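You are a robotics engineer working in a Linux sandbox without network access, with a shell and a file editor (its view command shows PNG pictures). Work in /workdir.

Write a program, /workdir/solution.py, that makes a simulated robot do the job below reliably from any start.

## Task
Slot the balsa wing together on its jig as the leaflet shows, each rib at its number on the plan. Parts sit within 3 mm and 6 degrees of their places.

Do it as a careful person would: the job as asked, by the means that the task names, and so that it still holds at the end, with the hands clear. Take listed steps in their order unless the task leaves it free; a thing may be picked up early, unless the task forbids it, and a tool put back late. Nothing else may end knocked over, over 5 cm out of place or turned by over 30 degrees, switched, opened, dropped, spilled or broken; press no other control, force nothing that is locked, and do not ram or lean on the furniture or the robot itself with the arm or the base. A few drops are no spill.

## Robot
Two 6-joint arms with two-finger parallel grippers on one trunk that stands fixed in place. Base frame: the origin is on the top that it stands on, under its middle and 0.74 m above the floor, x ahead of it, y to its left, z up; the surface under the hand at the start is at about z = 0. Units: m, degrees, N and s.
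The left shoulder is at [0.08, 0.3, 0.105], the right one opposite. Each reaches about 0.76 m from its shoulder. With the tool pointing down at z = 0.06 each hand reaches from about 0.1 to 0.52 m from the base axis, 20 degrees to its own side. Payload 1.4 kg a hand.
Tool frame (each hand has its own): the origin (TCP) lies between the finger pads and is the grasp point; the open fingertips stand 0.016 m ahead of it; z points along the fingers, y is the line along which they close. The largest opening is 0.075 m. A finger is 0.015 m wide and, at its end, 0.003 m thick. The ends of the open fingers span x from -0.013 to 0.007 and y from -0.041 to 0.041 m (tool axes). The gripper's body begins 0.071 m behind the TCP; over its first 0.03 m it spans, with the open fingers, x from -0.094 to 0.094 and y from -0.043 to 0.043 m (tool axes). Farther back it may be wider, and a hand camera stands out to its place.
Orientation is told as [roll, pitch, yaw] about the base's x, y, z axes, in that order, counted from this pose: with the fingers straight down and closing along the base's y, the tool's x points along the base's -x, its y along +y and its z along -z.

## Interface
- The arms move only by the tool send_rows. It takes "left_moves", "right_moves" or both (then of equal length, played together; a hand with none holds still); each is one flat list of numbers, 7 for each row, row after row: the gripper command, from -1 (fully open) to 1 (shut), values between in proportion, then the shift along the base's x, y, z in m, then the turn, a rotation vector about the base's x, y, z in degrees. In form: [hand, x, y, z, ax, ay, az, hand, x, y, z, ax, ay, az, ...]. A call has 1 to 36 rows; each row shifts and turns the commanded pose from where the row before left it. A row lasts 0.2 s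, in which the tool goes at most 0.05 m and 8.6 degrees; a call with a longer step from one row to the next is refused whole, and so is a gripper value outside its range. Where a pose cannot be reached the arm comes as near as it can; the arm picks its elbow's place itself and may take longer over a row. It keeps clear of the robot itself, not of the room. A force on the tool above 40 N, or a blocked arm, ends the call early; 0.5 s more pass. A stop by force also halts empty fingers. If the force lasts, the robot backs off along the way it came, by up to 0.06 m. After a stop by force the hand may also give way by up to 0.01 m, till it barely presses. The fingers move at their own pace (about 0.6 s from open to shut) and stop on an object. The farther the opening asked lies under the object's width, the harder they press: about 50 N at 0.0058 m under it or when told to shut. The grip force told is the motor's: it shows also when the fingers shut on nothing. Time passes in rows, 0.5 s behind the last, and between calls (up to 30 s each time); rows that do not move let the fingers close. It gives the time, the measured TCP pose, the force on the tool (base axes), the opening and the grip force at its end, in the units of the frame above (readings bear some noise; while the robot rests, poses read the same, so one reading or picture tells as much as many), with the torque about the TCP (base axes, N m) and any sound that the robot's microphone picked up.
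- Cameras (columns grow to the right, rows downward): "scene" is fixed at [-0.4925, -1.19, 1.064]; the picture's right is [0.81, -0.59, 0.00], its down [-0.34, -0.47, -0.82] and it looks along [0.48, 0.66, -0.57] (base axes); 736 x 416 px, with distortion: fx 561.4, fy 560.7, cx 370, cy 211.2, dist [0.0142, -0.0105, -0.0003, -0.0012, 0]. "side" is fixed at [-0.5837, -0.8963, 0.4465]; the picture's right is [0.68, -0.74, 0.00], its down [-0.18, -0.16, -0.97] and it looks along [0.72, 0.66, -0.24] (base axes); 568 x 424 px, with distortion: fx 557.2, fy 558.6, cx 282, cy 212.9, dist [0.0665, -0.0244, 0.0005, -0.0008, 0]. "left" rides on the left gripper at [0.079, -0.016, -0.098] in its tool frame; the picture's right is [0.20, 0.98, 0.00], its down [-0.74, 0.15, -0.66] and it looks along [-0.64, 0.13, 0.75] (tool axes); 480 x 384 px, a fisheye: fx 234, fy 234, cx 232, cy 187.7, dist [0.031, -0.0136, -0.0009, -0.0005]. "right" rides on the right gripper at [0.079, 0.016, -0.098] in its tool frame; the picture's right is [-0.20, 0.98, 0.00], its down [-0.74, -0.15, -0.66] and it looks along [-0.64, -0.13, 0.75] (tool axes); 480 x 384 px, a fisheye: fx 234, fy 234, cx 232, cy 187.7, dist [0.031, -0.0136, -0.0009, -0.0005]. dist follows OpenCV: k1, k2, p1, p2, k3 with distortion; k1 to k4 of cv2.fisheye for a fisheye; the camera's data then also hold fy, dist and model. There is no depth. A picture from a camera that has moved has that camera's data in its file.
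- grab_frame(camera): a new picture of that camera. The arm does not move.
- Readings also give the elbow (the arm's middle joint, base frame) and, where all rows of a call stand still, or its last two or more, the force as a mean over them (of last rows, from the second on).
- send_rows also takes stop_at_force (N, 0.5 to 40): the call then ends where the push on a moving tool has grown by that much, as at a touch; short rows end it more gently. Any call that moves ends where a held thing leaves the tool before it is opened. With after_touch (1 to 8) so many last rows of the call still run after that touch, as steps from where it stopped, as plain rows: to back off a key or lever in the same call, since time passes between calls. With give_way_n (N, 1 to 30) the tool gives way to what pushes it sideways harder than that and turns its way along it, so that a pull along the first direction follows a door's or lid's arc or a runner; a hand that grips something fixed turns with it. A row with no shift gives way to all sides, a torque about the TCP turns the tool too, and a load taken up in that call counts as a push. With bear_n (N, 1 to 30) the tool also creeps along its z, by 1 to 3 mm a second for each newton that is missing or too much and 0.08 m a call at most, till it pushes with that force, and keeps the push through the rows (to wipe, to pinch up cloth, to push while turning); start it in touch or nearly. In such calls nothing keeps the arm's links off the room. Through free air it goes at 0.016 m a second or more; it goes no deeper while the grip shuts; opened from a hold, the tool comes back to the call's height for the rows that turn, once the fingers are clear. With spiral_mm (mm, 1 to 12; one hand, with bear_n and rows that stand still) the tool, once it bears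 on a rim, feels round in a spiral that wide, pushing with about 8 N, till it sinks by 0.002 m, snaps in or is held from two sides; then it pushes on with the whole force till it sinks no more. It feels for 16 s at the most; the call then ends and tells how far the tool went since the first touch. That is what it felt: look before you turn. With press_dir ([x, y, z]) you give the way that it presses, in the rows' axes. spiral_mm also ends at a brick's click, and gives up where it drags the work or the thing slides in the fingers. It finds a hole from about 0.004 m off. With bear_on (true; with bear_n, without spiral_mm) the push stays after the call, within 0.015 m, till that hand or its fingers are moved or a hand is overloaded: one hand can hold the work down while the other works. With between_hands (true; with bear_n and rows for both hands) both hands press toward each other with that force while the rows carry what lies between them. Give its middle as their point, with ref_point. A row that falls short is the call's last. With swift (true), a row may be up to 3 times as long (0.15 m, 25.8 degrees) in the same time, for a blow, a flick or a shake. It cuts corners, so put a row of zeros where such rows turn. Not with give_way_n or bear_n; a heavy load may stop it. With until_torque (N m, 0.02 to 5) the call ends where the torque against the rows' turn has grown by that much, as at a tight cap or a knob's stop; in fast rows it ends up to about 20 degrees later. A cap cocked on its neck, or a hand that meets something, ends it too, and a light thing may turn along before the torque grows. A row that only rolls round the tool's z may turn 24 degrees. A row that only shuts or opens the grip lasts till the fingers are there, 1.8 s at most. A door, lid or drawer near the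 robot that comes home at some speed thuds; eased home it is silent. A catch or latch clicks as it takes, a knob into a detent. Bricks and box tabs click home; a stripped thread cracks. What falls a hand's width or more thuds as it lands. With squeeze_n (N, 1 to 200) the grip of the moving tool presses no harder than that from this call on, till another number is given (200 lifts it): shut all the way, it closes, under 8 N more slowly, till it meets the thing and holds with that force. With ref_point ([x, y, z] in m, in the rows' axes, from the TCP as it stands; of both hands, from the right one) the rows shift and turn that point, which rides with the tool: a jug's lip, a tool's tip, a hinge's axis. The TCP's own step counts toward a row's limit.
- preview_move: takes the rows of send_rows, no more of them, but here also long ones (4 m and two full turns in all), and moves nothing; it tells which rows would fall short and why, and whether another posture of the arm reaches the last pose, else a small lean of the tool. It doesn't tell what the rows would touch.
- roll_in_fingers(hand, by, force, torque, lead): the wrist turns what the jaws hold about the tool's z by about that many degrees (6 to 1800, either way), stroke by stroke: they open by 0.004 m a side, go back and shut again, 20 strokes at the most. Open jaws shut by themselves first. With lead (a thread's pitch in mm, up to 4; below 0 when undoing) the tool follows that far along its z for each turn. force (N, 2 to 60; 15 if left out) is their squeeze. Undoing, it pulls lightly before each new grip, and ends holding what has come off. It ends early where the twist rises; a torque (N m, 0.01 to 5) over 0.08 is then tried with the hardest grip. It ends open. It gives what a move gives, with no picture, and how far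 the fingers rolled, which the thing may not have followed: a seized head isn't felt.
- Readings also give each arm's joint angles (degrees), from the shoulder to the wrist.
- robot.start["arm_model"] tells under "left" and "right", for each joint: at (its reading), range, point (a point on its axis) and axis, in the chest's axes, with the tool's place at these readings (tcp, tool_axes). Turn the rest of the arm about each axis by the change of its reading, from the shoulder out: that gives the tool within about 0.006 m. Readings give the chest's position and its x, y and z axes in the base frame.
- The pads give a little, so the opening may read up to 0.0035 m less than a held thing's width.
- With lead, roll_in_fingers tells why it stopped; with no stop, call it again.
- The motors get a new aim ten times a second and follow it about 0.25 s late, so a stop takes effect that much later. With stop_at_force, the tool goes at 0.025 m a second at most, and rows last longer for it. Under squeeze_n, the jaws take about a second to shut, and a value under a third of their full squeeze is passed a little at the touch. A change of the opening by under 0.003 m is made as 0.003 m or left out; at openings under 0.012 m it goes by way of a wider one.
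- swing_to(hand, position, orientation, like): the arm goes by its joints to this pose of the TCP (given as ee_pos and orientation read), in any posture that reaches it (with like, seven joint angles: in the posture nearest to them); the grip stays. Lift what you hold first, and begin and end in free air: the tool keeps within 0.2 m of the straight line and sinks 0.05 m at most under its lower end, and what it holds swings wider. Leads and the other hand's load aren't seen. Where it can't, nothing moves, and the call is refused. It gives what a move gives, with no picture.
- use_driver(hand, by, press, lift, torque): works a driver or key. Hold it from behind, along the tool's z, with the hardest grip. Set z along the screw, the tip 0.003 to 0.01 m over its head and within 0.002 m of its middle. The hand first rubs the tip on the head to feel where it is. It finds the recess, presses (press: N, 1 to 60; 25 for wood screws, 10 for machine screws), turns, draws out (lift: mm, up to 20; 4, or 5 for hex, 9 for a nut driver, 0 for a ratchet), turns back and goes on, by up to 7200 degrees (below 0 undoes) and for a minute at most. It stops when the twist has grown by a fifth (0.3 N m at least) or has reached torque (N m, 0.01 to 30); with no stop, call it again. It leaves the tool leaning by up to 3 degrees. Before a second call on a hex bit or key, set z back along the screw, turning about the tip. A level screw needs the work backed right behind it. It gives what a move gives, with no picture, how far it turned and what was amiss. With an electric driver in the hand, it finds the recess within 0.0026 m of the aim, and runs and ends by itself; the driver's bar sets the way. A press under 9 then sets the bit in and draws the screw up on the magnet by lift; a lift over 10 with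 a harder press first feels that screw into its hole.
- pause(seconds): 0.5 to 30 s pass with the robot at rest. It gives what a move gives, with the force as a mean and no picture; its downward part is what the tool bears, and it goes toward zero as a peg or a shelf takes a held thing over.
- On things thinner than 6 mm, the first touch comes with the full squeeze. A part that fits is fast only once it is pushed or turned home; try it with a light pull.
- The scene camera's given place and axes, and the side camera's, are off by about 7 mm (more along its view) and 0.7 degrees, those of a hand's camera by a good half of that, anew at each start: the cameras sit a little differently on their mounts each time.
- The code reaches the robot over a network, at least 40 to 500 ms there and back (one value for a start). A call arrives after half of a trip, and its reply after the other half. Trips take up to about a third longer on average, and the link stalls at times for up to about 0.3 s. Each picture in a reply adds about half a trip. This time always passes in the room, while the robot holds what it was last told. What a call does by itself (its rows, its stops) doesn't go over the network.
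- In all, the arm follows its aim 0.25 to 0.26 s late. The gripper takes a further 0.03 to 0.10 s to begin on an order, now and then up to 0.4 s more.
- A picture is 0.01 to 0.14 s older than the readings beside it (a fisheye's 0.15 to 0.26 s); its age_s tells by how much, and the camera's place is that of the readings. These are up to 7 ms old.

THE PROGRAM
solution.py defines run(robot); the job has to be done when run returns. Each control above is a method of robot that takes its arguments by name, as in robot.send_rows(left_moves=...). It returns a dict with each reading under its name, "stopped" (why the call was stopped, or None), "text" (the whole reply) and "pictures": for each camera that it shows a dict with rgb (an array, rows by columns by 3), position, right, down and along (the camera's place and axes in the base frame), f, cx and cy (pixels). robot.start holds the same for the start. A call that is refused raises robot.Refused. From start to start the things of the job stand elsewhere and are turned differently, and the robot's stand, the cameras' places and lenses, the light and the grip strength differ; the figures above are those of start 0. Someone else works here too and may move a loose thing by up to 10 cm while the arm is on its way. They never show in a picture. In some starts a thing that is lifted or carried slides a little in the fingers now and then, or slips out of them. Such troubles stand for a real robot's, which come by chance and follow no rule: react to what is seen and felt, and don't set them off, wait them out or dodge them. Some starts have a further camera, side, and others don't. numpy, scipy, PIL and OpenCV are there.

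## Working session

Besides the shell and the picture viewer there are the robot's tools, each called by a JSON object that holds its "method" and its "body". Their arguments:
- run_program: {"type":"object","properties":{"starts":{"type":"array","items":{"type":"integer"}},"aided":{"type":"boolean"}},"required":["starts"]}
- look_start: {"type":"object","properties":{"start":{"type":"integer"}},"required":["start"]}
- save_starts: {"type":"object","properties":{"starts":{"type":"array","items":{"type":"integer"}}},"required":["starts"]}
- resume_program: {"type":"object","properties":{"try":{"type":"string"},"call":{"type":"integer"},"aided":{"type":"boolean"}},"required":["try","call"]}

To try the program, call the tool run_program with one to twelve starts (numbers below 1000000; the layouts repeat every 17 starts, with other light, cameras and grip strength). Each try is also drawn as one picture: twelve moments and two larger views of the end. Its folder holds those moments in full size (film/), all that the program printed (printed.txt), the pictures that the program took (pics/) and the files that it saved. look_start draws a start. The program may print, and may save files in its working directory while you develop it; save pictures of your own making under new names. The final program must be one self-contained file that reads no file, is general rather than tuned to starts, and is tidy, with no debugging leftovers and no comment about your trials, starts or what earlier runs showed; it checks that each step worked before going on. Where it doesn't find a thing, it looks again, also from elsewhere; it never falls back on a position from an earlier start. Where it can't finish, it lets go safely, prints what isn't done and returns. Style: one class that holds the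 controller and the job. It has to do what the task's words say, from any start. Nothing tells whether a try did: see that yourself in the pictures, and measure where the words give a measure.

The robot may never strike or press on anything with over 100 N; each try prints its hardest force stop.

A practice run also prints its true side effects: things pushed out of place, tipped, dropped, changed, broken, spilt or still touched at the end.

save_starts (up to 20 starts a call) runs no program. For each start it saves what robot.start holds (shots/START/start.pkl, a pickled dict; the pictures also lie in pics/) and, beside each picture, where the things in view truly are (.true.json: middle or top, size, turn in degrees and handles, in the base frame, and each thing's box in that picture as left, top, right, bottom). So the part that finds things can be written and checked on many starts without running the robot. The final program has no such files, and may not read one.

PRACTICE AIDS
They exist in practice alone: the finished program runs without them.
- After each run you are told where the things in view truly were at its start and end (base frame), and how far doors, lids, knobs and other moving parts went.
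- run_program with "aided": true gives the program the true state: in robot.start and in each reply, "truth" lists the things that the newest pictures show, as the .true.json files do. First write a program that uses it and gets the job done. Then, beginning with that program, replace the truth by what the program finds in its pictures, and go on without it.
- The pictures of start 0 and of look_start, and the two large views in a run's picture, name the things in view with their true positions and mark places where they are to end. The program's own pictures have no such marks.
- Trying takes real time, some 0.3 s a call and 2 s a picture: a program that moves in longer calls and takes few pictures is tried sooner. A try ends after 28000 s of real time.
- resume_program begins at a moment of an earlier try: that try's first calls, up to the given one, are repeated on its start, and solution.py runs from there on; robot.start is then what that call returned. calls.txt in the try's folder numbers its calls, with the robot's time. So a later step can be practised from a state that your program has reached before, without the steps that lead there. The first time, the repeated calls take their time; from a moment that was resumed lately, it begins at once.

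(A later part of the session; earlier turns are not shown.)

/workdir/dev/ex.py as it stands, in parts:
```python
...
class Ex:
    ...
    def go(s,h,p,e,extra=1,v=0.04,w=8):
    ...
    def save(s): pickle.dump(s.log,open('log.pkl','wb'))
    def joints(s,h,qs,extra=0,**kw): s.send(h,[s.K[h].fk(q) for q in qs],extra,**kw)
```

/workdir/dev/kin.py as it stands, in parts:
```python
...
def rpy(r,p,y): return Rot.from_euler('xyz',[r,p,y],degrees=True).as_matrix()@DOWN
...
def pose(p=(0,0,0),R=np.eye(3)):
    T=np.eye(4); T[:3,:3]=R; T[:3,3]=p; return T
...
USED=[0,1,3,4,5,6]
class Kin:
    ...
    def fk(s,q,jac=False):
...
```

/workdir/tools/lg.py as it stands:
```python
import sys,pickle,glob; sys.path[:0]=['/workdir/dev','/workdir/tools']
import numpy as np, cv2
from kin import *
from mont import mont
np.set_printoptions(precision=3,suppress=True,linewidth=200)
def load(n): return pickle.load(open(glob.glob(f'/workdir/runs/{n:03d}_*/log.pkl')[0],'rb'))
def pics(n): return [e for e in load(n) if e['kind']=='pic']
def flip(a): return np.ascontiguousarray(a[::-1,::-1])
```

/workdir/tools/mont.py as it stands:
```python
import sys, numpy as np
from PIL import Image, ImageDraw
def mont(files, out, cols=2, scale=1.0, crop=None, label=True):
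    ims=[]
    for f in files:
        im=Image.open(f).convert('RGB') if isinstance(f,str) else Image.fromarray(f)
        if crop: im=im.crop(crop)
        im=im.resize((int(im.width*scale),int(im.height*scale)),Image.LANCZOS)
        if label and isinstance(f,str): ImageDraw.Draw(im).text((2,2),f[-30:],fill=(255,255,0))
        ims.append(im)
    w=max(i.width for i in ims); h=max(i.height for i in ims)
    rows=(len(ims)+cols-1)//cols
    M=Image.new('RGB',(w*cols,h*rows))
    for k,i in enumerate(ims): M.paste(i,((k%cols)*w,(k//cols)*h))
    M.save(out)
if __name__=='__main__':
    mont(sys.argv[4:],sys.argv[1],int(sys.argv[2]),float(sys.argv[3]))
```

View /workdir/v/a.png

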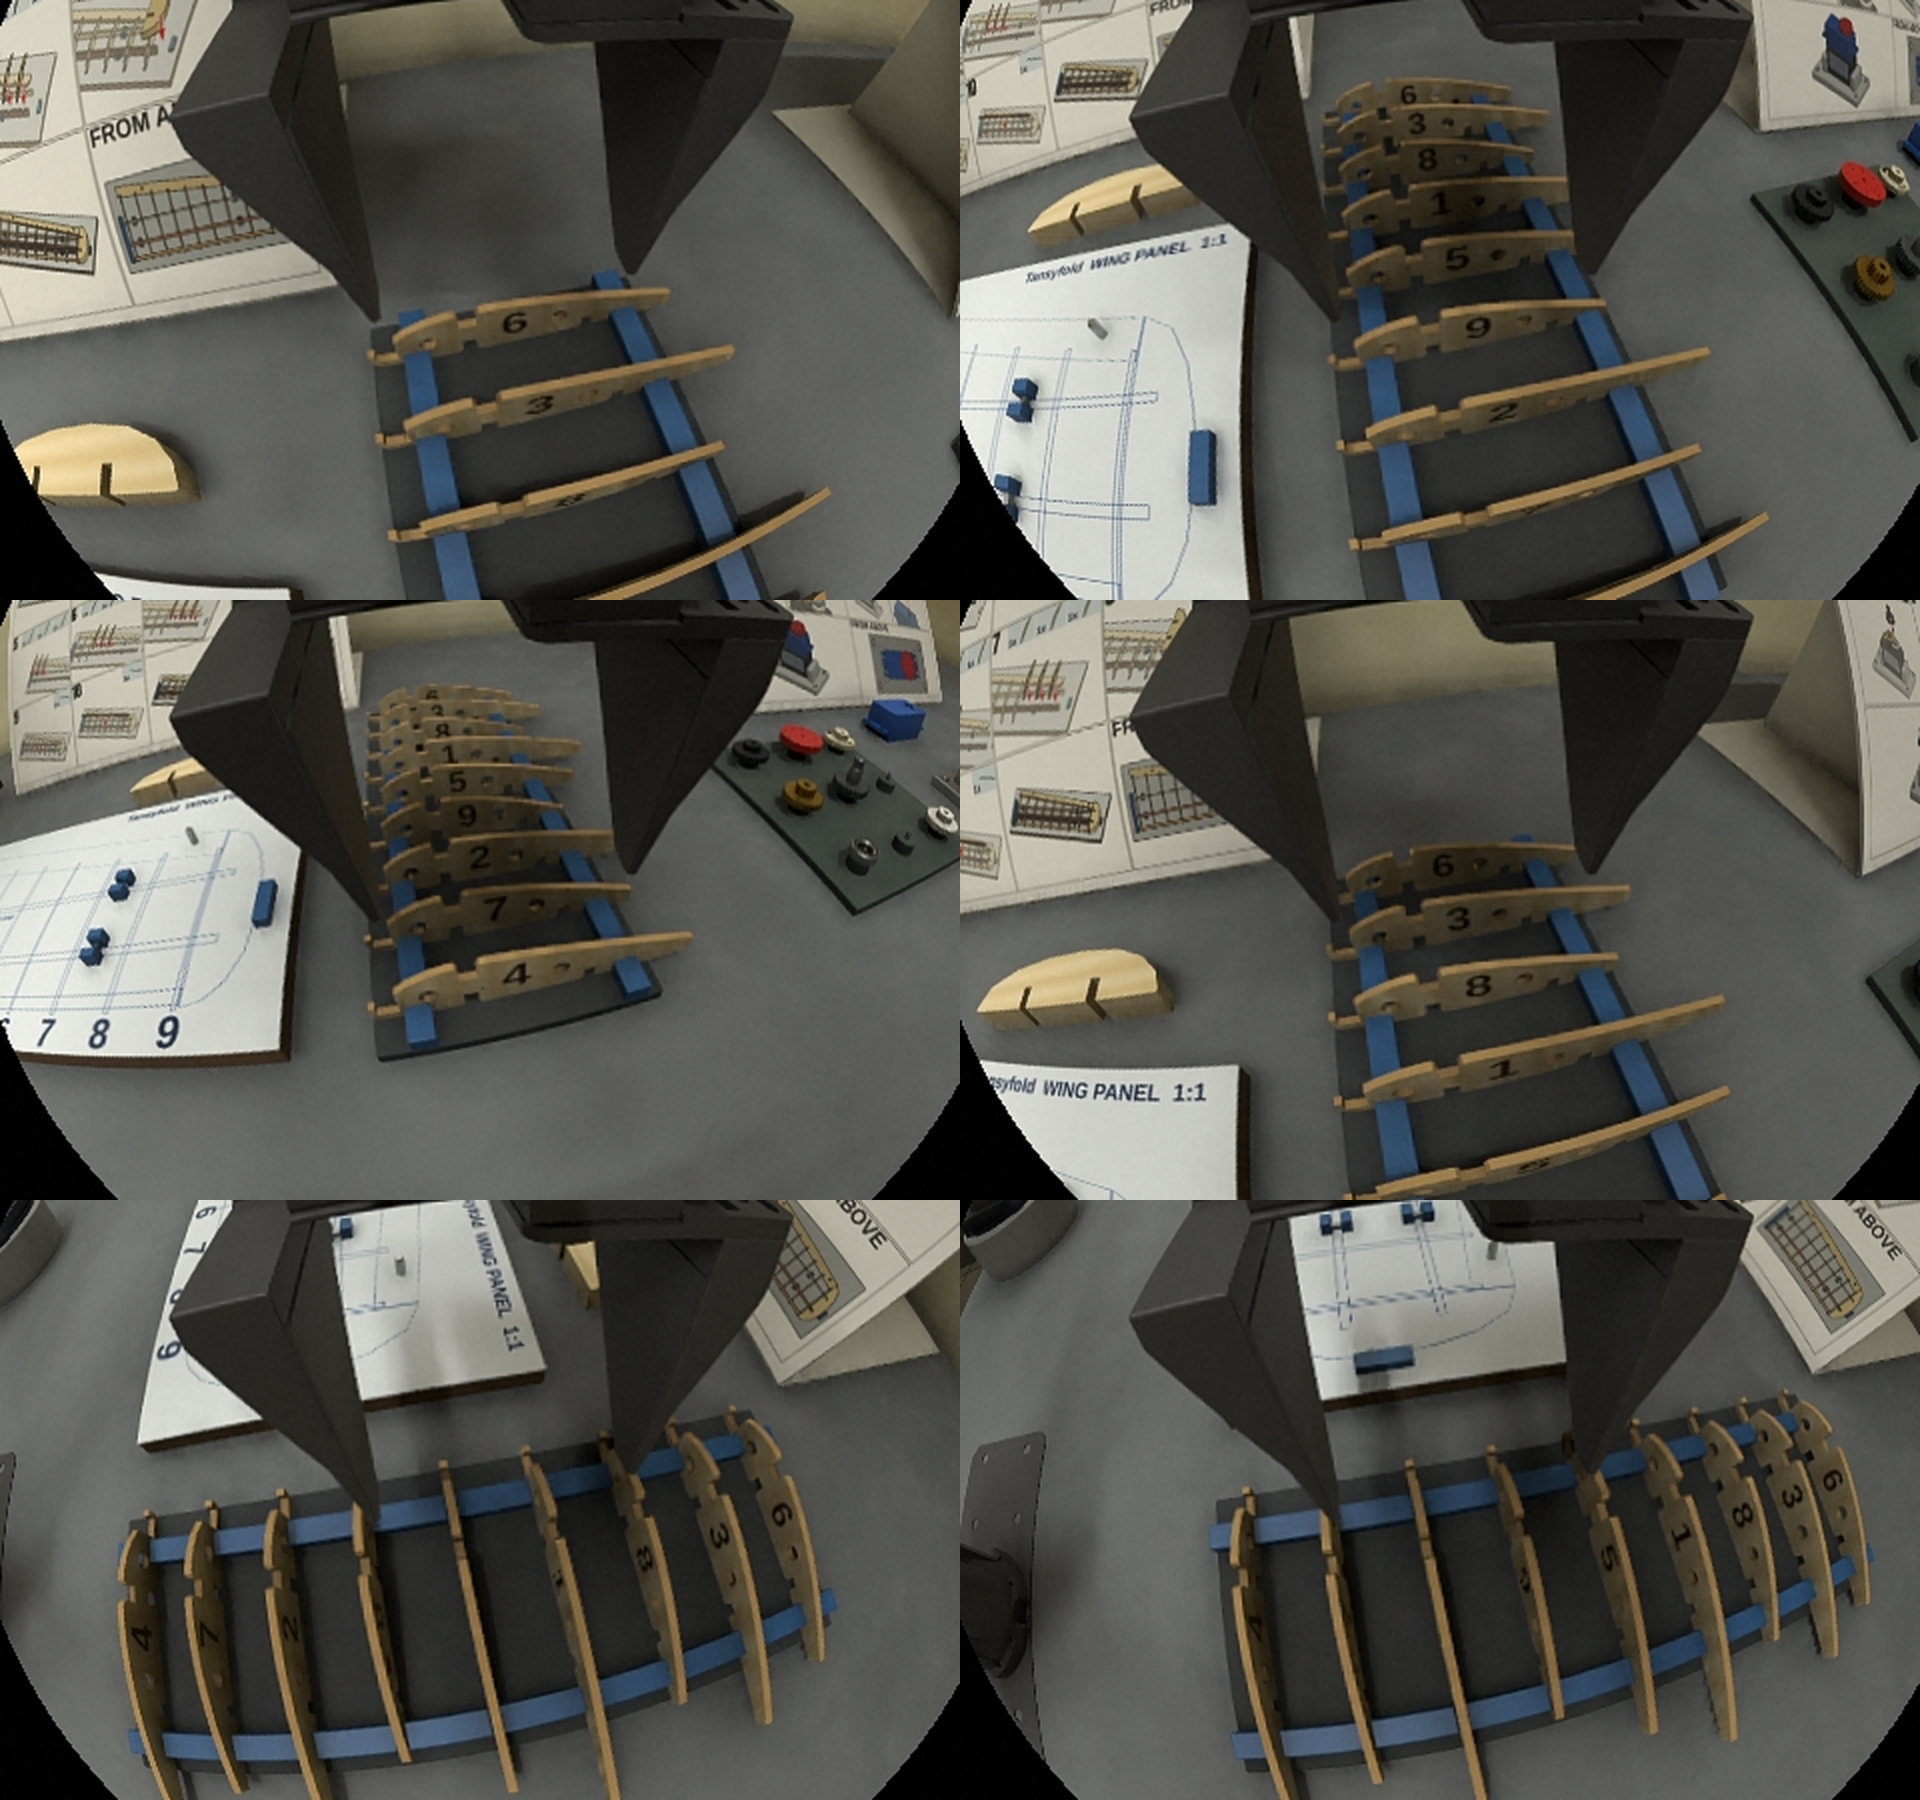

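```bash
cd /workdir && cat > solution.py <<'E'
import sys; sys.path.insert(0,'/workdir/dev')
from ex import *
def run(robot):
    c=Ex(robot); R='right'; L='left'; rng=np.random.default_rng(0)
    def note(tag): c.log[-1]['tag']=tag
    def pause(t,tag):
        c.last=robot.pause(seconds=t); c.log.append(dict(kind='move',h=R,q=c.q[R].copy(),r=c.last,tag=tag))
    def jto(q,n,extra=0): c.joints(R,[c.q[R]+(q-c.q[R])*(i+1)/n for i in range(n)],extra)
    try:
        c.go(R,[0.32,-0.09,0.07],[0,0,0]); q0=c.q[R].copy(); note('go')
        for t in (.5,.5,.5,1,2,4,8): pause(t,'p')
        for k in range(4):
            jto(q0+np.radians(rng.choice([-1,1],6)*[1,1,1,2,2,2]),3); note('out')
            for t in (.5,.5,2): pause(t,'p')
            jto(q0,1 if k<2 else 8); note('back')
            for t in (.5,.5,.5,1,2,4): pause(t,'p')
        for a in list(np.arange(1,13))+list(np.arange(11,-7,-1)):
            jto(q0+np.radians(a*.1)*np.array([.5,.7,-.7,1,1,1]),1,3); note('ramp')
        for t in (.5,2,10): pause(t,'p')
        for per,n,amp in((1,14,1.6),(2,12,1.),(2,17,1.)):
            for k in range(4):
                jto(q0+np.radians(rng.choice([-1,1],6)*[1,1,1,2,2,2]),3); jto(q0,2); note('pre')
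                A=np.radians([.5,.8,-.8,1.3,1.3,1.3])*amp
                c.joints(R,[q0+A*(1-i/n)*(-1)**i for i in range(n+1) for _ in range(per)]); note(f'dith{per}_{n}')
                pause(1,'p')
    finally: c.save()
E
cat > /tmp/a.py <<'E'
import sys; sys.path.insert(0,'/workdir/tools')
from lg import *
Lg=pickle.load(open(sys.argv[1],'rb')); K=Kin(Lg[0]['r'],'right')
q0=None
for e in Lg[1:]:
    if e['kind']!='move': continue
    r=e['r']; T=pose(r['right_ee_pos'],rpy(*r['right_orientation'])); q=np.array(r['right_joint angles'])[USED]
    if q0 is None: q0=np.degrees(e['q'])
    print(f"{e.get('tag',''):9s}{r['time_s']:6.1f}",np.round(np.degrees(e['q'])-q0,2),np.round(q-np.degrees(e['q']),2),np.round((T[:3,3]-K.fk(e['q'])[:3,3])*1e3,1),r['right_contact_force'])
E
```

```text
(no output)
```

{"method": "run_program", "body": {"starts": [3]}}

```text
start 3: the program ran to its end; ended at 278 s after 133 calls; force stops 0; side effects: none; picture: runs/005_start3/film.png
truly, at the start (base frame, m): number one rib middle [0.388, -0.329, 0.018], turned 180.0 degrees; number two rib middle [0.289, -0.326, 0.018], turned -180.0 degrees; number three rib middle [0.454, -0.324, 0.018], turned 180.0 degrees; number four rib middle [0.223, -0.322, 0.018], turned -180.0 degrees; number five rib middle [0.355, -0.32, 0.018], turned -180.0 degrees; number six rib middle [0.487, -0.317, 0.018], turned -180.0 degrees; number seven rib middle [0.256, -0.315, 0.018], turned -180.0 degrees; number eight rib middle [0.421, -0.313, 0.018], turned -180.0 degrees; number nine rib middle [0.322, -0.311, 0.018], turned -180.0 degrees; main spar middle [0.381, 0.222, 0.019], turned 0.0 degrees; rear spar middle [0.381, 0.254, 0.018], turned 0.0 degrees; trailing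 edge strip middle [0.38, 0.372, 0.016], turned 6.0 degrees; leading edge dowel middle [0.383, 0.286, 0.016], turned 0.0 degrees; top spar middle [0.383, 0.32, 0.016], turned 0.0 degrees; wing tip block middle [0.452, -0.12, 0.008], turned 4.0 degrees; black gear middle [0.343, -0.51, 0.019], turned -90.0 degrees
truly, at the end (base frame, m): number one rib middle [0.388, -0.329, 0.018], turned 180.0 degrees; number two rib middle [0.289, -0.326, 0.018], turned -180.0 degrees; number three rib middle [0.454, -0.324, 0.018], turned 180.0 degrees; number four rib middle [0.223, -0.322, 0.018], turned -180.0 degrees; number five rib middle [0.355, -0.32, 0.018], turned -180.0 degrees; number six rib middle [0.487, -0.317, 0.018], turned -180.0 degrees; number seven rib middle [0.256, -0.315, 0.018], turned -180.0 degrees; number eight rib middle [0.421, -0.313, 0.018], turned -180.0 degrees; number nine rib middle [0.322, -0.311, 0.018], turned -180.0 degrees; main spar middle [0.381, 0.222, 0.019], turned 0.0 degrees; rear spar middle [0.381, 0.254, 0.018], turned 0.0 degrees; trailing edge strip middle [0.38, 0.372, 0.016], turned 6.0 degrees; leading edge dowel middle [0.383, 0.286, 0.016], turned 0.0 degrees; top spar middle [0.383, 0.32, 0.016], turned 0.0 degrees; wing tip block middle [0.452, -0.12, 0.008], turned 4.0 degrees; wing leaflet middle [0.624, -0.036, 0.133], turned -89.0 degrees
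```

```bash
cd /workdir && python /tmp/a.py runs/005_start3/log.pkl | sed 's/  */ /g'
```

```text
go 2.0 [0. 0. 0. 0. 0. 0.] [-0.15 0.08 -0.04 0.36 -0.5 -0.74] [-1.6 -0.6 0. ] [4.4, 2.8, 0.2]
p 3.1 [0. 0. 0. 0. 0. 0.] [-0.15 0.08 -0.04 0.26 -0.5 -0.54] [-1.2 -0.3 -0.1] [3.9, 1.6, 1.0]
p 4.3 [0. 0. 0. 0. 0. 0.] [-0.15 0.08 0.06 0.26 -0.5 -0.54] [-1.3 -0.4 -0.1] [2.6, 2.2, 0.9]
p 5.4 [0. 0. 0. 0. 0. 0.] [-0.15 0.08 0.06 0.26 -0.5 -0.54] [-1.3 -0.4 -0.1] [2.2, 2.3, -0.2]
p 7.0 [0. 0. 0. 0. 0. 0.] [-0.15 0.08 0.06 0.26 -0.4 -0.54] [-1.4 -0.4 0. ] [1.7, 1.9, 0.0]
p 9.7 [0. 0. 0. 0. 0. 0.] [-0.15 -0.02 0.06 0.26 -0.4 -0.54] [-1.4 -0.5 0. ] [2.2, 1.1, 1.1]
p 14.3 [0. 0. 0. 0. 0. 0.] [-0.15 -0.02 0.06 0.26 -0.4 -0.54] [-1.4 -0.5 0.1] [1.4, 1.0, -0.3]
p 22.9 [0. 0. 0. 0. 0. 0.] [-0.15 -0.02 0.06 0.26 -0.4 -0.54] [-1.4 -0.5 0.2] [1.4, 0.2, 0.4]
out 24.2 [ 1. 1. 1. -2. -2. -2.] [-0.15 -0.32 0.06 0.26 0.4 0.56] [ 0.3 -2. 1.5] [-0.1, 0.7, 0.9]
p 25.3 [ 1. 1. 1. -2. -2. -2.] [-0.15 -0.32 0.06 0.06 0.4 0.46] [ 0.6 -1.5 1.4] [1.2, -0.7, 1.1]
p 26.4 [ 1. 1. 1. -2. -2. -2.] [-0.15 -0.32 0.06 0.06 0.4 0.46] [ 0.5 -1.5 1.3] [0.4, -0.7, 0.9]
p 29.1 [ 1. 1. 1. -2. -2. -2.] [-0.15 -0.32 0.16 0.06 0.4 0.46] [ 0.4 -1.5 1.1] [-1.2, -1.3, 1.9]
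back 29.9 [-0. -0. 0. -0. -0. 0.] [ 0.05 0.38 -0.04 -0.34 -0.6 -0.74] [-0.2 2.2 -1.6] [0.7, -0.2, -1.5]
p 31.0 [-0. -0. 0. -0. -0. 0.] [ 0.05 0.38 -0.14 -0.04 -0.4 -0.54] [-0.6 1.2 -1.2] [0.0, -0.3, -1.8]
p 32.2 [-0. -0. 0. -0. -0. 0.] [ 0.05 0.28 -0.14 -0.04 -0.4 -0.54] [-0.5 1.2 -1.1] [0.8, 1.2, -1.7]
p 33.3 [-0. -0. 0. -0. -0. 0.] [ 0.05 0.28 -0.14 -0.04 -0.4 -0.54] [-0.4 1.2 -1. ] [-0.4, 0.3, -1.4]
p 35.0 [-0. -0. 0. -0. -0. 0.] [ 0.05 0.28 -0.14 -0.04 -0.4 -0.54] [-0.3 1.2 -0.9] [-0.7, 0.4, -1.0]
p 37.6 [-0. -0. 0. -0. -0. 0.] [ 0.05 0.28 -0.24 -0.04 -0.4 -0.54] [-0.2 1.3 -0.7] [0.5, 0.2, -0.5]
p 42.2 [-0. -0. 0. -0. -0. 0.] [ 0.05 0.28 -0.24 -0.04 -0.4 -0.54] [ 0.1 1.2 -0.7] [1.4, 1.4, 0.5]
out 43.6 [-1. -1. -1. 2. 2. 2.] [ 0.15 0.48 -0.24 -0.04 -0.6 -0.74] [-0.1 2.3 -1.4] [1.5, 1.5, 0.0]
p 44.7 [-1. -1. -1. 2. 2. 2.] [ 0.15 0.18 -0.24 -0.14 -0.3 -0.44] [-0.2 1.9 -0.6] [3.5, 1.7, 0.3]
p 45.8 [-1. -1. -1. 2. 2. 2.] [ 0.15 0.18 -0.14 -0.14 -0.3 -0.44] [-0.2 1.8 -0.6] [2.7, 2.1, 0.4]
p 48.6 [-1. -1. -1. 2. 2. 2.] [ 0.15 0.18 -0.14 -0.14 -0.3 -0.44] [-0.2 1.7 -0.5] [2.4, 1.4, -0.2]
back 49.4 [-0. -0. 0. -0. -0. 0.] [ 0.05 -0.02 -0.64 0.96 0.8 0.66] [-0.1 -1.4 2.1] [-0.5, -0.2, 1.8]
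p 50.6 [-0. -0. 0. -0. -0. 0.] [ 0.05 -0.02 -0.34 0.56 0.5 0.46] [ 0.5 -1. 1.4] [0.4, 0.8, 1.2]
p 51.7 [-0. -0. 0. -0. -0. 0.] [ 0.05 -0.02 -0.34 0.56 0.5 0.46] [ 0.4 -1. 1.3] [-0.3, -0.3, -0.3]
p 52.9 [-0. -0. 0. -0. -0. 0.] [ 0.05 -0.02 -0.34 0.56 0.5 0.46] [ 0.4 -1. 1.3] [0.6, -0.3, 1.0]
p 54.5 [-0. -0. 0. -0. -0. 0.] [ 0.05 -0.02 -0.34 0.56 0.5 0.46] [ 0.3 -1.1 1.2] [0.5, 0.2, 0.9]
p 57.1 [-0. -0. 0. -0. -0. 0.] [ 0.05 0.08 -0.34 0.56 0.4 0.46] [ 0.2 -1.1 1.1] [-0.4, 0.0, 0.3]
p 61.8 [-0. -0. 0. -0. -0. 0.] [ 0.05 0.08 -0.34 0.56 0.4 0.46] [ 0.1 -1.2 0.9] [0.6, -0.1, 0.8]
out 63.0 [1. 1. 1. 2. 2. 2.] [-0.05 -0.22 -0.14 -0.44 -0.6 -0.74] [1.1 2. 1.6] [-0.1, -1.7, 1.2]
p 64.2 [1. 1. 1. 2. 2. 2.] [-0.05 -0.22 -0.14 -0.34 -0.5 -0.74] [1. 1.6 1.3] [1.1, -0.2, 0.9]
p 65.3 [1. 1. 1. 2. 2. 2.] [-0.05 -0.22 -0.04 -0.34 -0.5 -0.74] [0.9 1.5 1.2] [-0.1, -0.5, 0.5]
p 67.9 [1. 1. 1. 2. 2. 2.] [-0.05 -0.22 -0.04 -0.34 -0.5 -0.74] [0.8 1.5 1.1] [-0.6, 0.0, 0.8]
back 70.1 [ 0. -0. 0. 0. 0. 0.] [0.15 0.28 0.06 0.36 0.7 0.76] [-1.1 -1.5 -1.9] [0.2, 0.7, -1.5]
p 71.3 [ 0. -0. 0. 0. 0. 0.] [0.15 0.28 0.06 0.36 0.7 0.76] [-1.1 -1.3 -1.8] [1.1, 1.6, -1.5]
p 72.4 [ 0. -0. 0. 0. 0. 0.] [0.15 0.28 0.06 0.36 0.7 0.76] [-1. -1.3 -1.7] [0.6, 0.9, -0.7]
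p 73.5 [ 0. -0. 0. 0. 0. 0.] [0.15 0.28 0.06 0.36 0.7 0.76] [-1. -1.2 -1.6] [0.6, 0.7, -1.4]
p 75.2 [ 0. -0. 0. 0. 0. 0.] [ 0.15 0.28 -0.14 0.36 0.5 0.56] [-0.5 -0.4 -0.8] [1.7, 1.6, 0.4]
p 77.8 [ 0. -0. 0. 0. 0. 0.] [ 0.15 0.28 -0.14 0.36 0.5 0.56] [-0.5 -0.5 -0.7] [1.3, 1.5, 0.2]
p 82.4 [ 0. -0. 0. 0. 0. 0.] [ 0.15 0.18 -0.14 0.36 0.5 0.56] [-0.5 -0.5 -0.7] [1.3, 1.9, 0.9]
out 83.6 [ 1. 1. -1. 2. 2. -2.] [-0.05 -0.22 0.06 -0.24 -0.6 0.66] [0. 2.4 1.2] [-3.5, -1.7, 0.3]
p 84.8 [ 1. 1. -1. 2. 2. -2.] [-0.15 -0.22 0.06 -0.24 -0.6 0.56] [0.1 1.9 0.9] [-2.6, -2.7, -1.0]
p 85.9 [ 1. 1. -1. 2. 2. -2.] [-0.15 -0.22 0.06 -0.24 -0.6 0.56] [0.2 1.9 0.9] [-2.7, -1.6, -0.5]
p 88.5 [ 1. 1. -1. 2. 2. -2.] [-0.05 -0.22 -0.04 -0.24 -0.6 0.56] [0.3 2. 0.9] [-2.7, -1.9, -0.3]
back 90.8 [-0. 0. -0. 0. -0. -0.] [-0.05 0.38 -0.14 0.36 0.4 -0.64] [-0.4 -2.4 -1.5] [3.9, 2.4, 0.6]
p 91.9 [-0. 0. -0. 0. -0. -0.] [ 0.05 0.28 -0.04 0.16 0.4 -0.34] [-0.1 -1.6 -1.3] [3.7, 2.4, 0.6]
p 93.0 [-0. 0. -0. 0. -0. -0.] [ 0.05 0.28 -0.04 0.16 0.4 -0.34] [-0.1 -1.6 -1.3] [3.9, 2.6, 0.5]
p 94.2 [-0. 0. -0. 0. -0. -0.] [ 0.05 0.28 -0.04 0.16 0.4 -0.34] [-0.2 -1.6 -1.3] [3.1, 3.1, 0.1]
p 95.8 [-0. 0. -0. 0. -0. -0.] [ 0.05 0.18 -0.04 0.16 0.4 -0.34] [-0.2 -1.6 -1.3] [3.3, 1.8, 0.2]
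p 98.4 [-0. 0. -0. 0. -0. -0.] [ 0.05 0.18 0.06 0.16 0.4 -0.34] [-0.3 -1.7 -1.2] [1.9, 1.3, 1.0]
p 103.1 [-0. 0. -0. 0. -0. -0.] [ 0.05 0.18 0.06 0.16 0.4 -0.34] [-0.3 -1.7 -1.2] [1.5, 1.8, -0.2]
ramp 104.5 [ 0.05 0.07 -0.07 0.1 0.1 0.1 ] [ 0. 0.11 0.13 0.06 0.3 -0.44] [-0.2 -1.7 -1. ] [1.8, 1.1, 0.4]
ramp 106.0 [ 0.1 0.14 -0.14 0.2 0.2 0.2 ] [-0.15 0.04 0.3 -0.04 0.2 -0.54] [-0.2 -2. -1. ] [3.2, 2.9, 0.7]
ramp 107.4 [ 0.15 0.21 -0.21 0.3 0.3 0.3 ] [ 0. -0.03 -0.13 -0.14 0.2 -0.44] [ 1.2 -0.2 0.3] [-0.2, 0.2, 0.9]
ramp 108.9 [ 0.2 0.28 -0.28 0.4 0.4 0.4 ] [-0.05 -0.1 -0.06 -0.14 0.1 -0.54] [ 1.3 -0.2 0.4] [-0.3, -0.1, -0.4]
ramp 110.3 [ 0.25 0.35 -0.35 0.5 0.5 0.5 ] [-0.1 -0.17 0.01 -0.24 0. -0.64] [ 1.4 -0.2 0.5] [-0.1, 0.2, 0.1]
ramp 111.8 [ 0.3 0.42 -0.42 0.6 0.6 0.6 ] [-0.05 -0.14 0.08 -0.14 -0.1 -0.54] [ 0.4 -0.2 0.5] [-2.7, -2.2, -0.8]
ramp 113.2 [ 0.35 0.49 -0.49 0.7 0.7 0.7 ] [-0.1 -0.21 0.05 -0.24 -0.2 -0.64] [ 0.6 -0.1 0.7] [-2.5, -2.4, -0.8]
ramp 114.6 [ 0.4 0.56 -0.56 0.8 0.8 0.8 ] [-0.15 -0.28 0.12 -0.34 -0.3 -0.74] [ 0.8 -0.1 0.8] [-3.3, -2.9, -0.2]
ramp 116.1 [ 0.45 0.63 -0.63 0.9 0.9 0.9 ] [-0.1 -0.35 0.19 -0.44 -0.3 -0.54] [0.7 0.3 0.7] [-1.5, -1.6, -0.2]
ramp 117.5 [ 0.5 0.7 -0.7 1. 1. 1. ] [-0.15 -0.42 0.26 -0.54 -0.4 -0.64] [0.8 0.3 0.8] [-1.2, -0.8, -1.0]
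ramp 118.9 [ 0.55 0.77 -0.77 1.1 1.1 1.1 ] [ 0. 0.01 -0.17 -0.04 -0.2 -0.34] [0.4 0.6 0.5] [-2.3, -2.1, -0.6]
ramp 120.4 [ 0.6 0.84 -0.84 1.2 1.2 1.2 ] [-0.05 -0.06 -0.1 -0.14 -0.3 -0.44] [0.6 0.7 0.6] [-2.2, -3.1, 0.2]
ramp 121.8 [ 0.55 0.77 -0.77 1.1 1.1 1.1 ] [ 0. 0.01 -0.17 -0.04 -0.2 -0.34] [0.5 0.8 0.5] [-2.4, -2.2, -0.7]
ramp 123.3 [ 0.5 0.7 -0.7 1. 1. 1. ] [ 0.05 0.08 -0.24 0.06 -0.1 -0.24] [0.5 0.7 0.5] [-2.6, -2.0, -0.3]
ramp 124.7 [ 0.45 0.63 -0.63 0.9 0.9 0.9 ] [-0.1 0.15 -0.31 0.16 -0.1 -0.24] [1. 0.3 0.7] [-0.5, -0.8, 0.0]
ramp 126.2 [ 0.4 0.56 -0.56 0.8 0.8 0.8 ] [-0.05 0.22 -0.38 0.26 0. -0.14] [0.8 0.3 0.6] [-0.1, 0.0, 0.1]
ramp 127.6 [ 0.35 0.49 -0.49 0.7 0.7 0.7 ] [ 0. 0.29 -0.45 0.36 0.1 -0.04] [0.7 0.3 0.5] [0.7, 0.9, 0.2]
ramp 129.1 [ 0.3 0.42 -0.42 0.6 0.6 0.6 ] [ 0.05 0.36 -0.52 0.46 0.2 0.06] [0.6 0.3 0.4] [-1.0, 0.0, 0.3]
ramp 130.5 [ 0.25 0.35 -0.35 0.5 0.5 0.5 ] [ 0.1 0.13 -0.09 0.16 0.2 0.16] [-0.1 -0.3 -0.6] [2.6, 1.9, -0.1]
ramp 131.9 [ 0.2 0.28 -0.28 0.4 0.4 0.4 ] [ 0.15 0.2 -0.16 0.26 0.3 0.26] [-0.3 -0.3 -0.7] [2.6, 2.6, 0.2]
ramp 133.4 [ 0.15 0.21 -0.21 0.3 0.3 0.3 ] [-0.1 0.27 -0.23 0.36 0.3 0.06] [ 0.3 -1.3 -0.7] [1.7, 1.4, -0.5]
ramp 134.8 [ 0.1 0.14 -0.14 0.2 0.2 0.2 ] [-0.05 0.34 -0.3 0.46 0.4 0.16] [ 0. -1.3 -0.8] [1.9, 1.5, 0.0]
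ramp 136.2 [ 0.05 0.07 -0.07 0.1 0.1 0.1 ] [ 0. 0.41 -0.37 0.56 0.5 0.26] [-0.1 -1.3 -0.9] [1.1, 1.8, 0.2]
ramp 137.7 [ 0. -0. -0. 0. 0. 0.] [ 0.05 0.28 -0.14 0.16 0.4 0.26] [ 0.3 -1. -1.2] [2.5, 2.9, 0.6]
ramp 139.1 [-0.05 -0.07 0.07 -0.1 -0.1 -0.1 ] [ 0.1 0.35 -0.21 0.26 0.5 0.36] [ 0.1 -1. -1.2] [3.4, 3.6, 0.4]
ramp 140.6 [-0.1 -0.14 0.14 -0.2 -0.2 -0.2 ] [ 0.15 0.42 -0.28 0.36 0.6 0.46] [-0. -1.1 -1.3] [2.4, 1.9, 0.6]
ramp 142.0 [-0.15 -0.21 0.21 -0.3 -0.3 -0.3 ] [ 0.2 0.49 -0.35 0.46 0.7 0.56] [-0.2 -1.1 -1.4] [3.2, 1.7, 0.7]
ramp 143.5 [-0.2 -0.28 0.28 -0.4 -0.4 -0.4 ] [ 0.15 0.06 -0.02 0.16 0.6 0.46] [-0.3 -1. -0.9] [3.0, 2.6, 0.2]
ramp 144.9 [-0.25 -0.35 0.35 -0.5 -0.5 -0.5 ] [0.2 0.13 0.01 0.26 0.7 0.56] [-0.5 -1. -1. ] [2.8, 2.8, 0.6]
ramp 146.3 [-0.3 -0.42 0.42 -0.6 -0.6 -0.6 ] [ 0.25 0.2 -0.06 0.36 0.8 0.66] [-0.6 -1.1 -1.1] [2.6, 2.3, -0.3]
p 147.4 [-0.3 -0.42 0.42 -0.6 -0.6 -0.6 ] [ 0.25 0.2 -0.06 0.36 0.8 0.66] [-0.6 -1.1 -1.1] [1.7, 0.7, 0.8]
p 150.1 [-0.3 -0.42 0.42 -0.6 -0.6 -0.6 ] [ 0.25 0.2 -0.06 0.36 0.8 0.66] [-0.6 -1.2 -1.1] [2.1, 1.1, 0.5]
p 160.7 [-0.3 -0.42 0.42 -0.6 -0.6 -0.6 ] [ 0.25 0.1 -0.06 0.36 0.8 0.56] [-0.7 -1.2 -0.8] [1.2, 1.7, 0.1]
 162.0 [-1. 1. 1. -2. 2. 2.] [ 0.05 -0.12 -0.14 0.56 -0.5 -0.54] [-2.8 0.5 1.7] [-2.2, -1.7, -0.4]
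pre 163.0 [ 0. -0. 0. -0. -0. 0.] [-0.15 0.28 0.36 -0.64 0.6 0.66] [ 1.8 -1.2 -3.3] [0.5, 0.1, -1.5]
dith1_14 166.7 [ 0. -0. 0. -0. -0. 0.] [-0.05 0.08 -0.14 -0.04 0.1 -0.14] [0.8 0.3 0.3] [2.5, 0.9, 1.5]
p 168.3 [ 0. -0. 0. -0. -0. 0.] [-0.05 0.08 -0.14 -0.04 0.1 -0.14] [0.8 0.3 0.2] [0.8, 0.0, 1.2]
 169.6 [ 1. -1. -1. 2. -2. 2.] [-0.05 0.48 -0.14 -0.24 0.6 -0.54] [ 2.3 -1.5 -2.8] [1.9, 0.5, 0.1]
pre 170.6 [ 0. 0. -0. 0. -0. 0.] [ 0.15 -0.02 -0.54 0.76 -0.5 0.56] [-2.2 2. 2.3] [-1.2, -0.1, 1.5]
dith1_14 174.3 [ 0. 0. -0. 0. -0. 0.] [ 0.05 0.08 -0.04 -0.04 0.1 -0.04] [ 0.2 0.2 -0.3] [-1.8, -0.8, -0.1]
p 175.9 [ 0. 0. -0. 0. -0. 0.] [ 0.05 0.08 -0.04 -0.04 0.1 -0.04] [ 0.2 0.3 -0.3] [-0.4, -0.6, 0.4]
 177.1 [-1. -1. -1. -2. -2. -2.] [0.05 0.38 0.06 0.46 0.5 0.46] [-1. -1.9 -2.3] [2.2, 1.6, -0.4]
pre 178.2 [ 0. -0. 0. 0. 0. 0.] [-0.15 -0.02 -0.34 -0.24 -0.6 -0.64] [1.7 1.9 1.2] [0.8, -0.4, 1.9]
dith1_14 181.8 [ 0. -0. 0. 0. 0. 0.] [ 0.05 0.18 -0.14 0.06 0.2 -0.14] [ 0.3 0.2 -0.3] [-0.6, -1.1, -0.6]
p 183.4 [ 0. -0. 0. 0. 0. 0.] [ 0.05 0.18 -0.14 0.06 0.2 -0.14] [ 0.4 0.2 -0.3] [-1.4, -0.8, -0.3]
 184.7 [-1. -1. -1. 2. 2. 2.] [ 0.15 0.48 -0.14 -0.24 -0.5 -0.64] [ 0.3 2. -1.8] [-0.4, 0.2, -1.8]
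pre 185.7 [-0. -0. 0. -0. -0. 0.] [-0.05 -0.12 -0.24 0.56 0.6 0.66] [ 0.3 -1.7 1.9] [-0.3, 0.0, 1.9]
dith1_14 189.4 [-0. -0. 0. -0. -0. 0.] [ 0.05 0.08 -0.04 -0.04 0.1 -0.04] [ 0.3 -0.1 -0.1] [0.6, 0.3, -1.0]
p 191.0 [-0. -0. 0. -0. -0. 0.] [ 0.05 0.08 -0.04 -0.04 0.1 -0.04] [ 0.2 -0.1 -0.2] [0.5, 0.5, 0.2]
 192.2 [-1. 1. 1. -2. -2. 2.] [ 0.15 -0.02 -0.34 0.46 0.6 -0.74] [ 0.3 -1.6 1.1] [0.2, 0.2, 1.6]
pre 193.3 [-0. 0. -0. 0. -0. -0.] [-0.15 0.48 -0.04 -0.24 -0.7 0.46] [-0.1 2. -2.5] [0.5, 0.2, -1.8]
dith2_12 199.3 [-0. 0. -0. 0. -0. -0.] [ 0.05 0.18 -0.04 0.06 0.1 -0.04] [-0.4 0.2 -0.7] [-1.4, -2.0, -1.9]
p 201.0 [-0. 0. -0. 0. -0. -0.] [ 0.05 0.18 -0.04 0.06 0.1 -0.04] [-0.3 0.3 -0.6] [-1.4, -1.1, -1.1]
 202.3 [ 1. 1. -1. 2. 2. 2.] [-0.15 -0.32 0.16 -0.54 -0.5 -0.64] [1.1 1. 1. ] [-2.8, -2.5, 0.0]
pre 203.6 [ 0. -0. 0. -0. 0. 0.] [ 0.15 0.48 -0.44 0.56 0.6 0.36] [-0.2 -0.9 -0.9] [2.6, 3.4, 0.6]
dith2_12 209.4 [ 0. -0. 0. -0. 0. 0.] [-0.05 0.08 -0.24 0.06 0. -0.14] [0.7 0.2 0.1] [0.5, 0.7, 0.1]
p 211.1 [ 0. -0. 0. -0. 0. 0.] [-0.05 0.08 -0.14 0.06 0. -0.14] [ 0.6 0.2 -0. ] [1.4, -0.7, 1.2]
 212.3 [ 1. 1. 1. -2. 2. -2.] [-0.25 -0.22 -0.24 0.36 -0.7 0.36] [-0.3 0.8 2.4] [0.2, -0.4, 2.3]
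pre 213.3 [ 0. 0. -0. 0. 0. 0.] [-0.05 0.48 -0.04 -0.44 0.4 -0.64] [ 1.9 -0.7 -3.4] [0.0, 1.1, -1.9]
dith2_12 219.2 [ 0. 0. -0. 0. 0. 0.] [ 0.05 0.18 -0.14 0.06 0.2 -0.04] [ 0.5 -0.1 -0.2] [-2.1, -2.0, -1.2]
p 220.8 [ 0. 0. -0. 0. 0. 0.] [ 0.05 0.18 -0.14 0.06 0.2 -0.04] [ 0.6 0. -0.2] [-1.8, -1.4, -1.7]
 222.1 [ 1. 1. 1. 2. -2. -2.] [-0.05 -0.02 -0.64 -0.04 0.7 0.56] [4. 0.2 1.5] [-0.1, -0.5, 1.9]
pre 223.1 [ 0. -0. 0. -0. -0. 0.] [-0.05 0.38 -0.04 0.46 -0.7 -0.74] [-2.3 -0.4 -1.2] [1.1, 1.4, -0.4]
dith2_12 228.9 [ 0. -0. 0. -0. -0. 0.] [ 0.05 0.28 -0.24 0.06 0. -0.04] [ 0.5 0.3 -0.8] [-1.6, -1.2, -1.3]
p 230.6 [ 0. -0. 0. -0. -0. 0.] [-0.05 0.28 -0.24 0.06 0. -0.04] [ 0.6 0.4 -0.9] [-0.5, -0.3, 0.8]
 231.8 [-1. -1. 1. 2. -2. 2.] [ 0.15 0.48 -0.44 -0.24 0.7 -0.54] [ 2.9 -0. -1.8] [3.0, 3.3, -0.3]
pre 232.8 [ 0. 0. -0. 0. 0. 0.] [-0.15 -0.02 -0.04 0.56 -0.6 0.66] [-2.4 0.4 1. ] [-2.6, -2.3, -1.1]
dith2_17 240.7 [ 0. 0. -0. 0. 0. 0.] [-0.05 0.28 -0.14 0.06 0. -0.04] [ 0.5 0.1 -0.7] [1.5, 0.7, 0.4]
p 242.3 [ 0. 0. -0. 0. 0. 0.] [-0.05 0.28 -0.14 0.06 0. -0.04] [ 0.5 0.1 -0.7] [2.0, 0.2, 0.1]
 243.6 [ 1. -1. 1. 2. -2. -2.] [-0.25 0.38 -0.04 -0.54 0.5 0.56] [ 3.8 -0.2 -2.5] [4.6, 1.9, 0.3]
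pre 244.6 [ 0. -0. 0. -0. -0. 0.] [ 0.05 0.18 -0.24 0.66 -0.7 -0.64] [-2.8 0.5 0.6] [-3.8, -1.5, -0.9]
dith2_17 252.4 [ 0. -0. 0. -0. -0. 0.] [ 0.05 0.18 -0.14 -0.04 0.2 -0.14] [ 0.9 0.1 -0.7] [1.0, -0.2, -0.4]
p 254.1 [ 0. -0. 0. -0. -0. 0.] [ 0.05 0.18 -0.14 -0.04 0.2 -0.14] [ 0.9 0.1 -0.7] [0.4, -0.3, 0.3]
 255.3 [ 1. 1. 1. -2. 2. -2.] [-0.25 -0.02 -0.34 0.36 -0.7 0.36] [-0.1 1.2 2. ] [0.2, -0.8, 2.0]
pre 256.4 [ 0. 0. -0. 0. 0. 0.] [ 0.05 0.58 -0.14 -0.44 0.6 -0.64] [ 2.2 -0.4 -3. ] [-0.3, 0.0, -3.0]
dith2_17 264.2 [ 0. 0. -0. 0. 0. 0.] [-0.05 0.28 -0.24 0.06 0. -0.14] [ 1.1 0.3 -0.8] [-2.5, -2.4, -1.1]
p 265.9 [ 0. 0. -0. 0. 0. 0.] [-0.05 0.28 -0.34 0.06 0. -0.14] [ 1.2 0.3 -0.8] [-2.7, -1.1, -0.9]
 267.1 [-1. 1. -1. -2. 2. 2.] [ 0.15 -0.12 0.16 0.26 -0.5 -0.54] [-2.7 0.7 0.6] [-2.3, -1.0, -0.2]
pre 268.2 [ 0. -0. 0. -0. -0. 0.] [ 0.15 0.48 -0.14 -0.34 0.6 0.76] [ 2.4 1. -2.5] [2.8, 2.4, -0.2]
dith2_17 276.1 [ 0. -0. 0. -0. -0. 0.] [ 0.05 0.38 -0.14 -0.04 0. 0.06] [ 0.6 0.5 -1.3] [-2.5, -0.8, -0.8]
p 277.7 [ 0. -0. 0. -0. -0. 0.] [ 0.05 0.38 -0.14 -0.04 0. 0.06] [ 0.7 0.6 -1.2] [-1.5, -1.2, -0.9]
```

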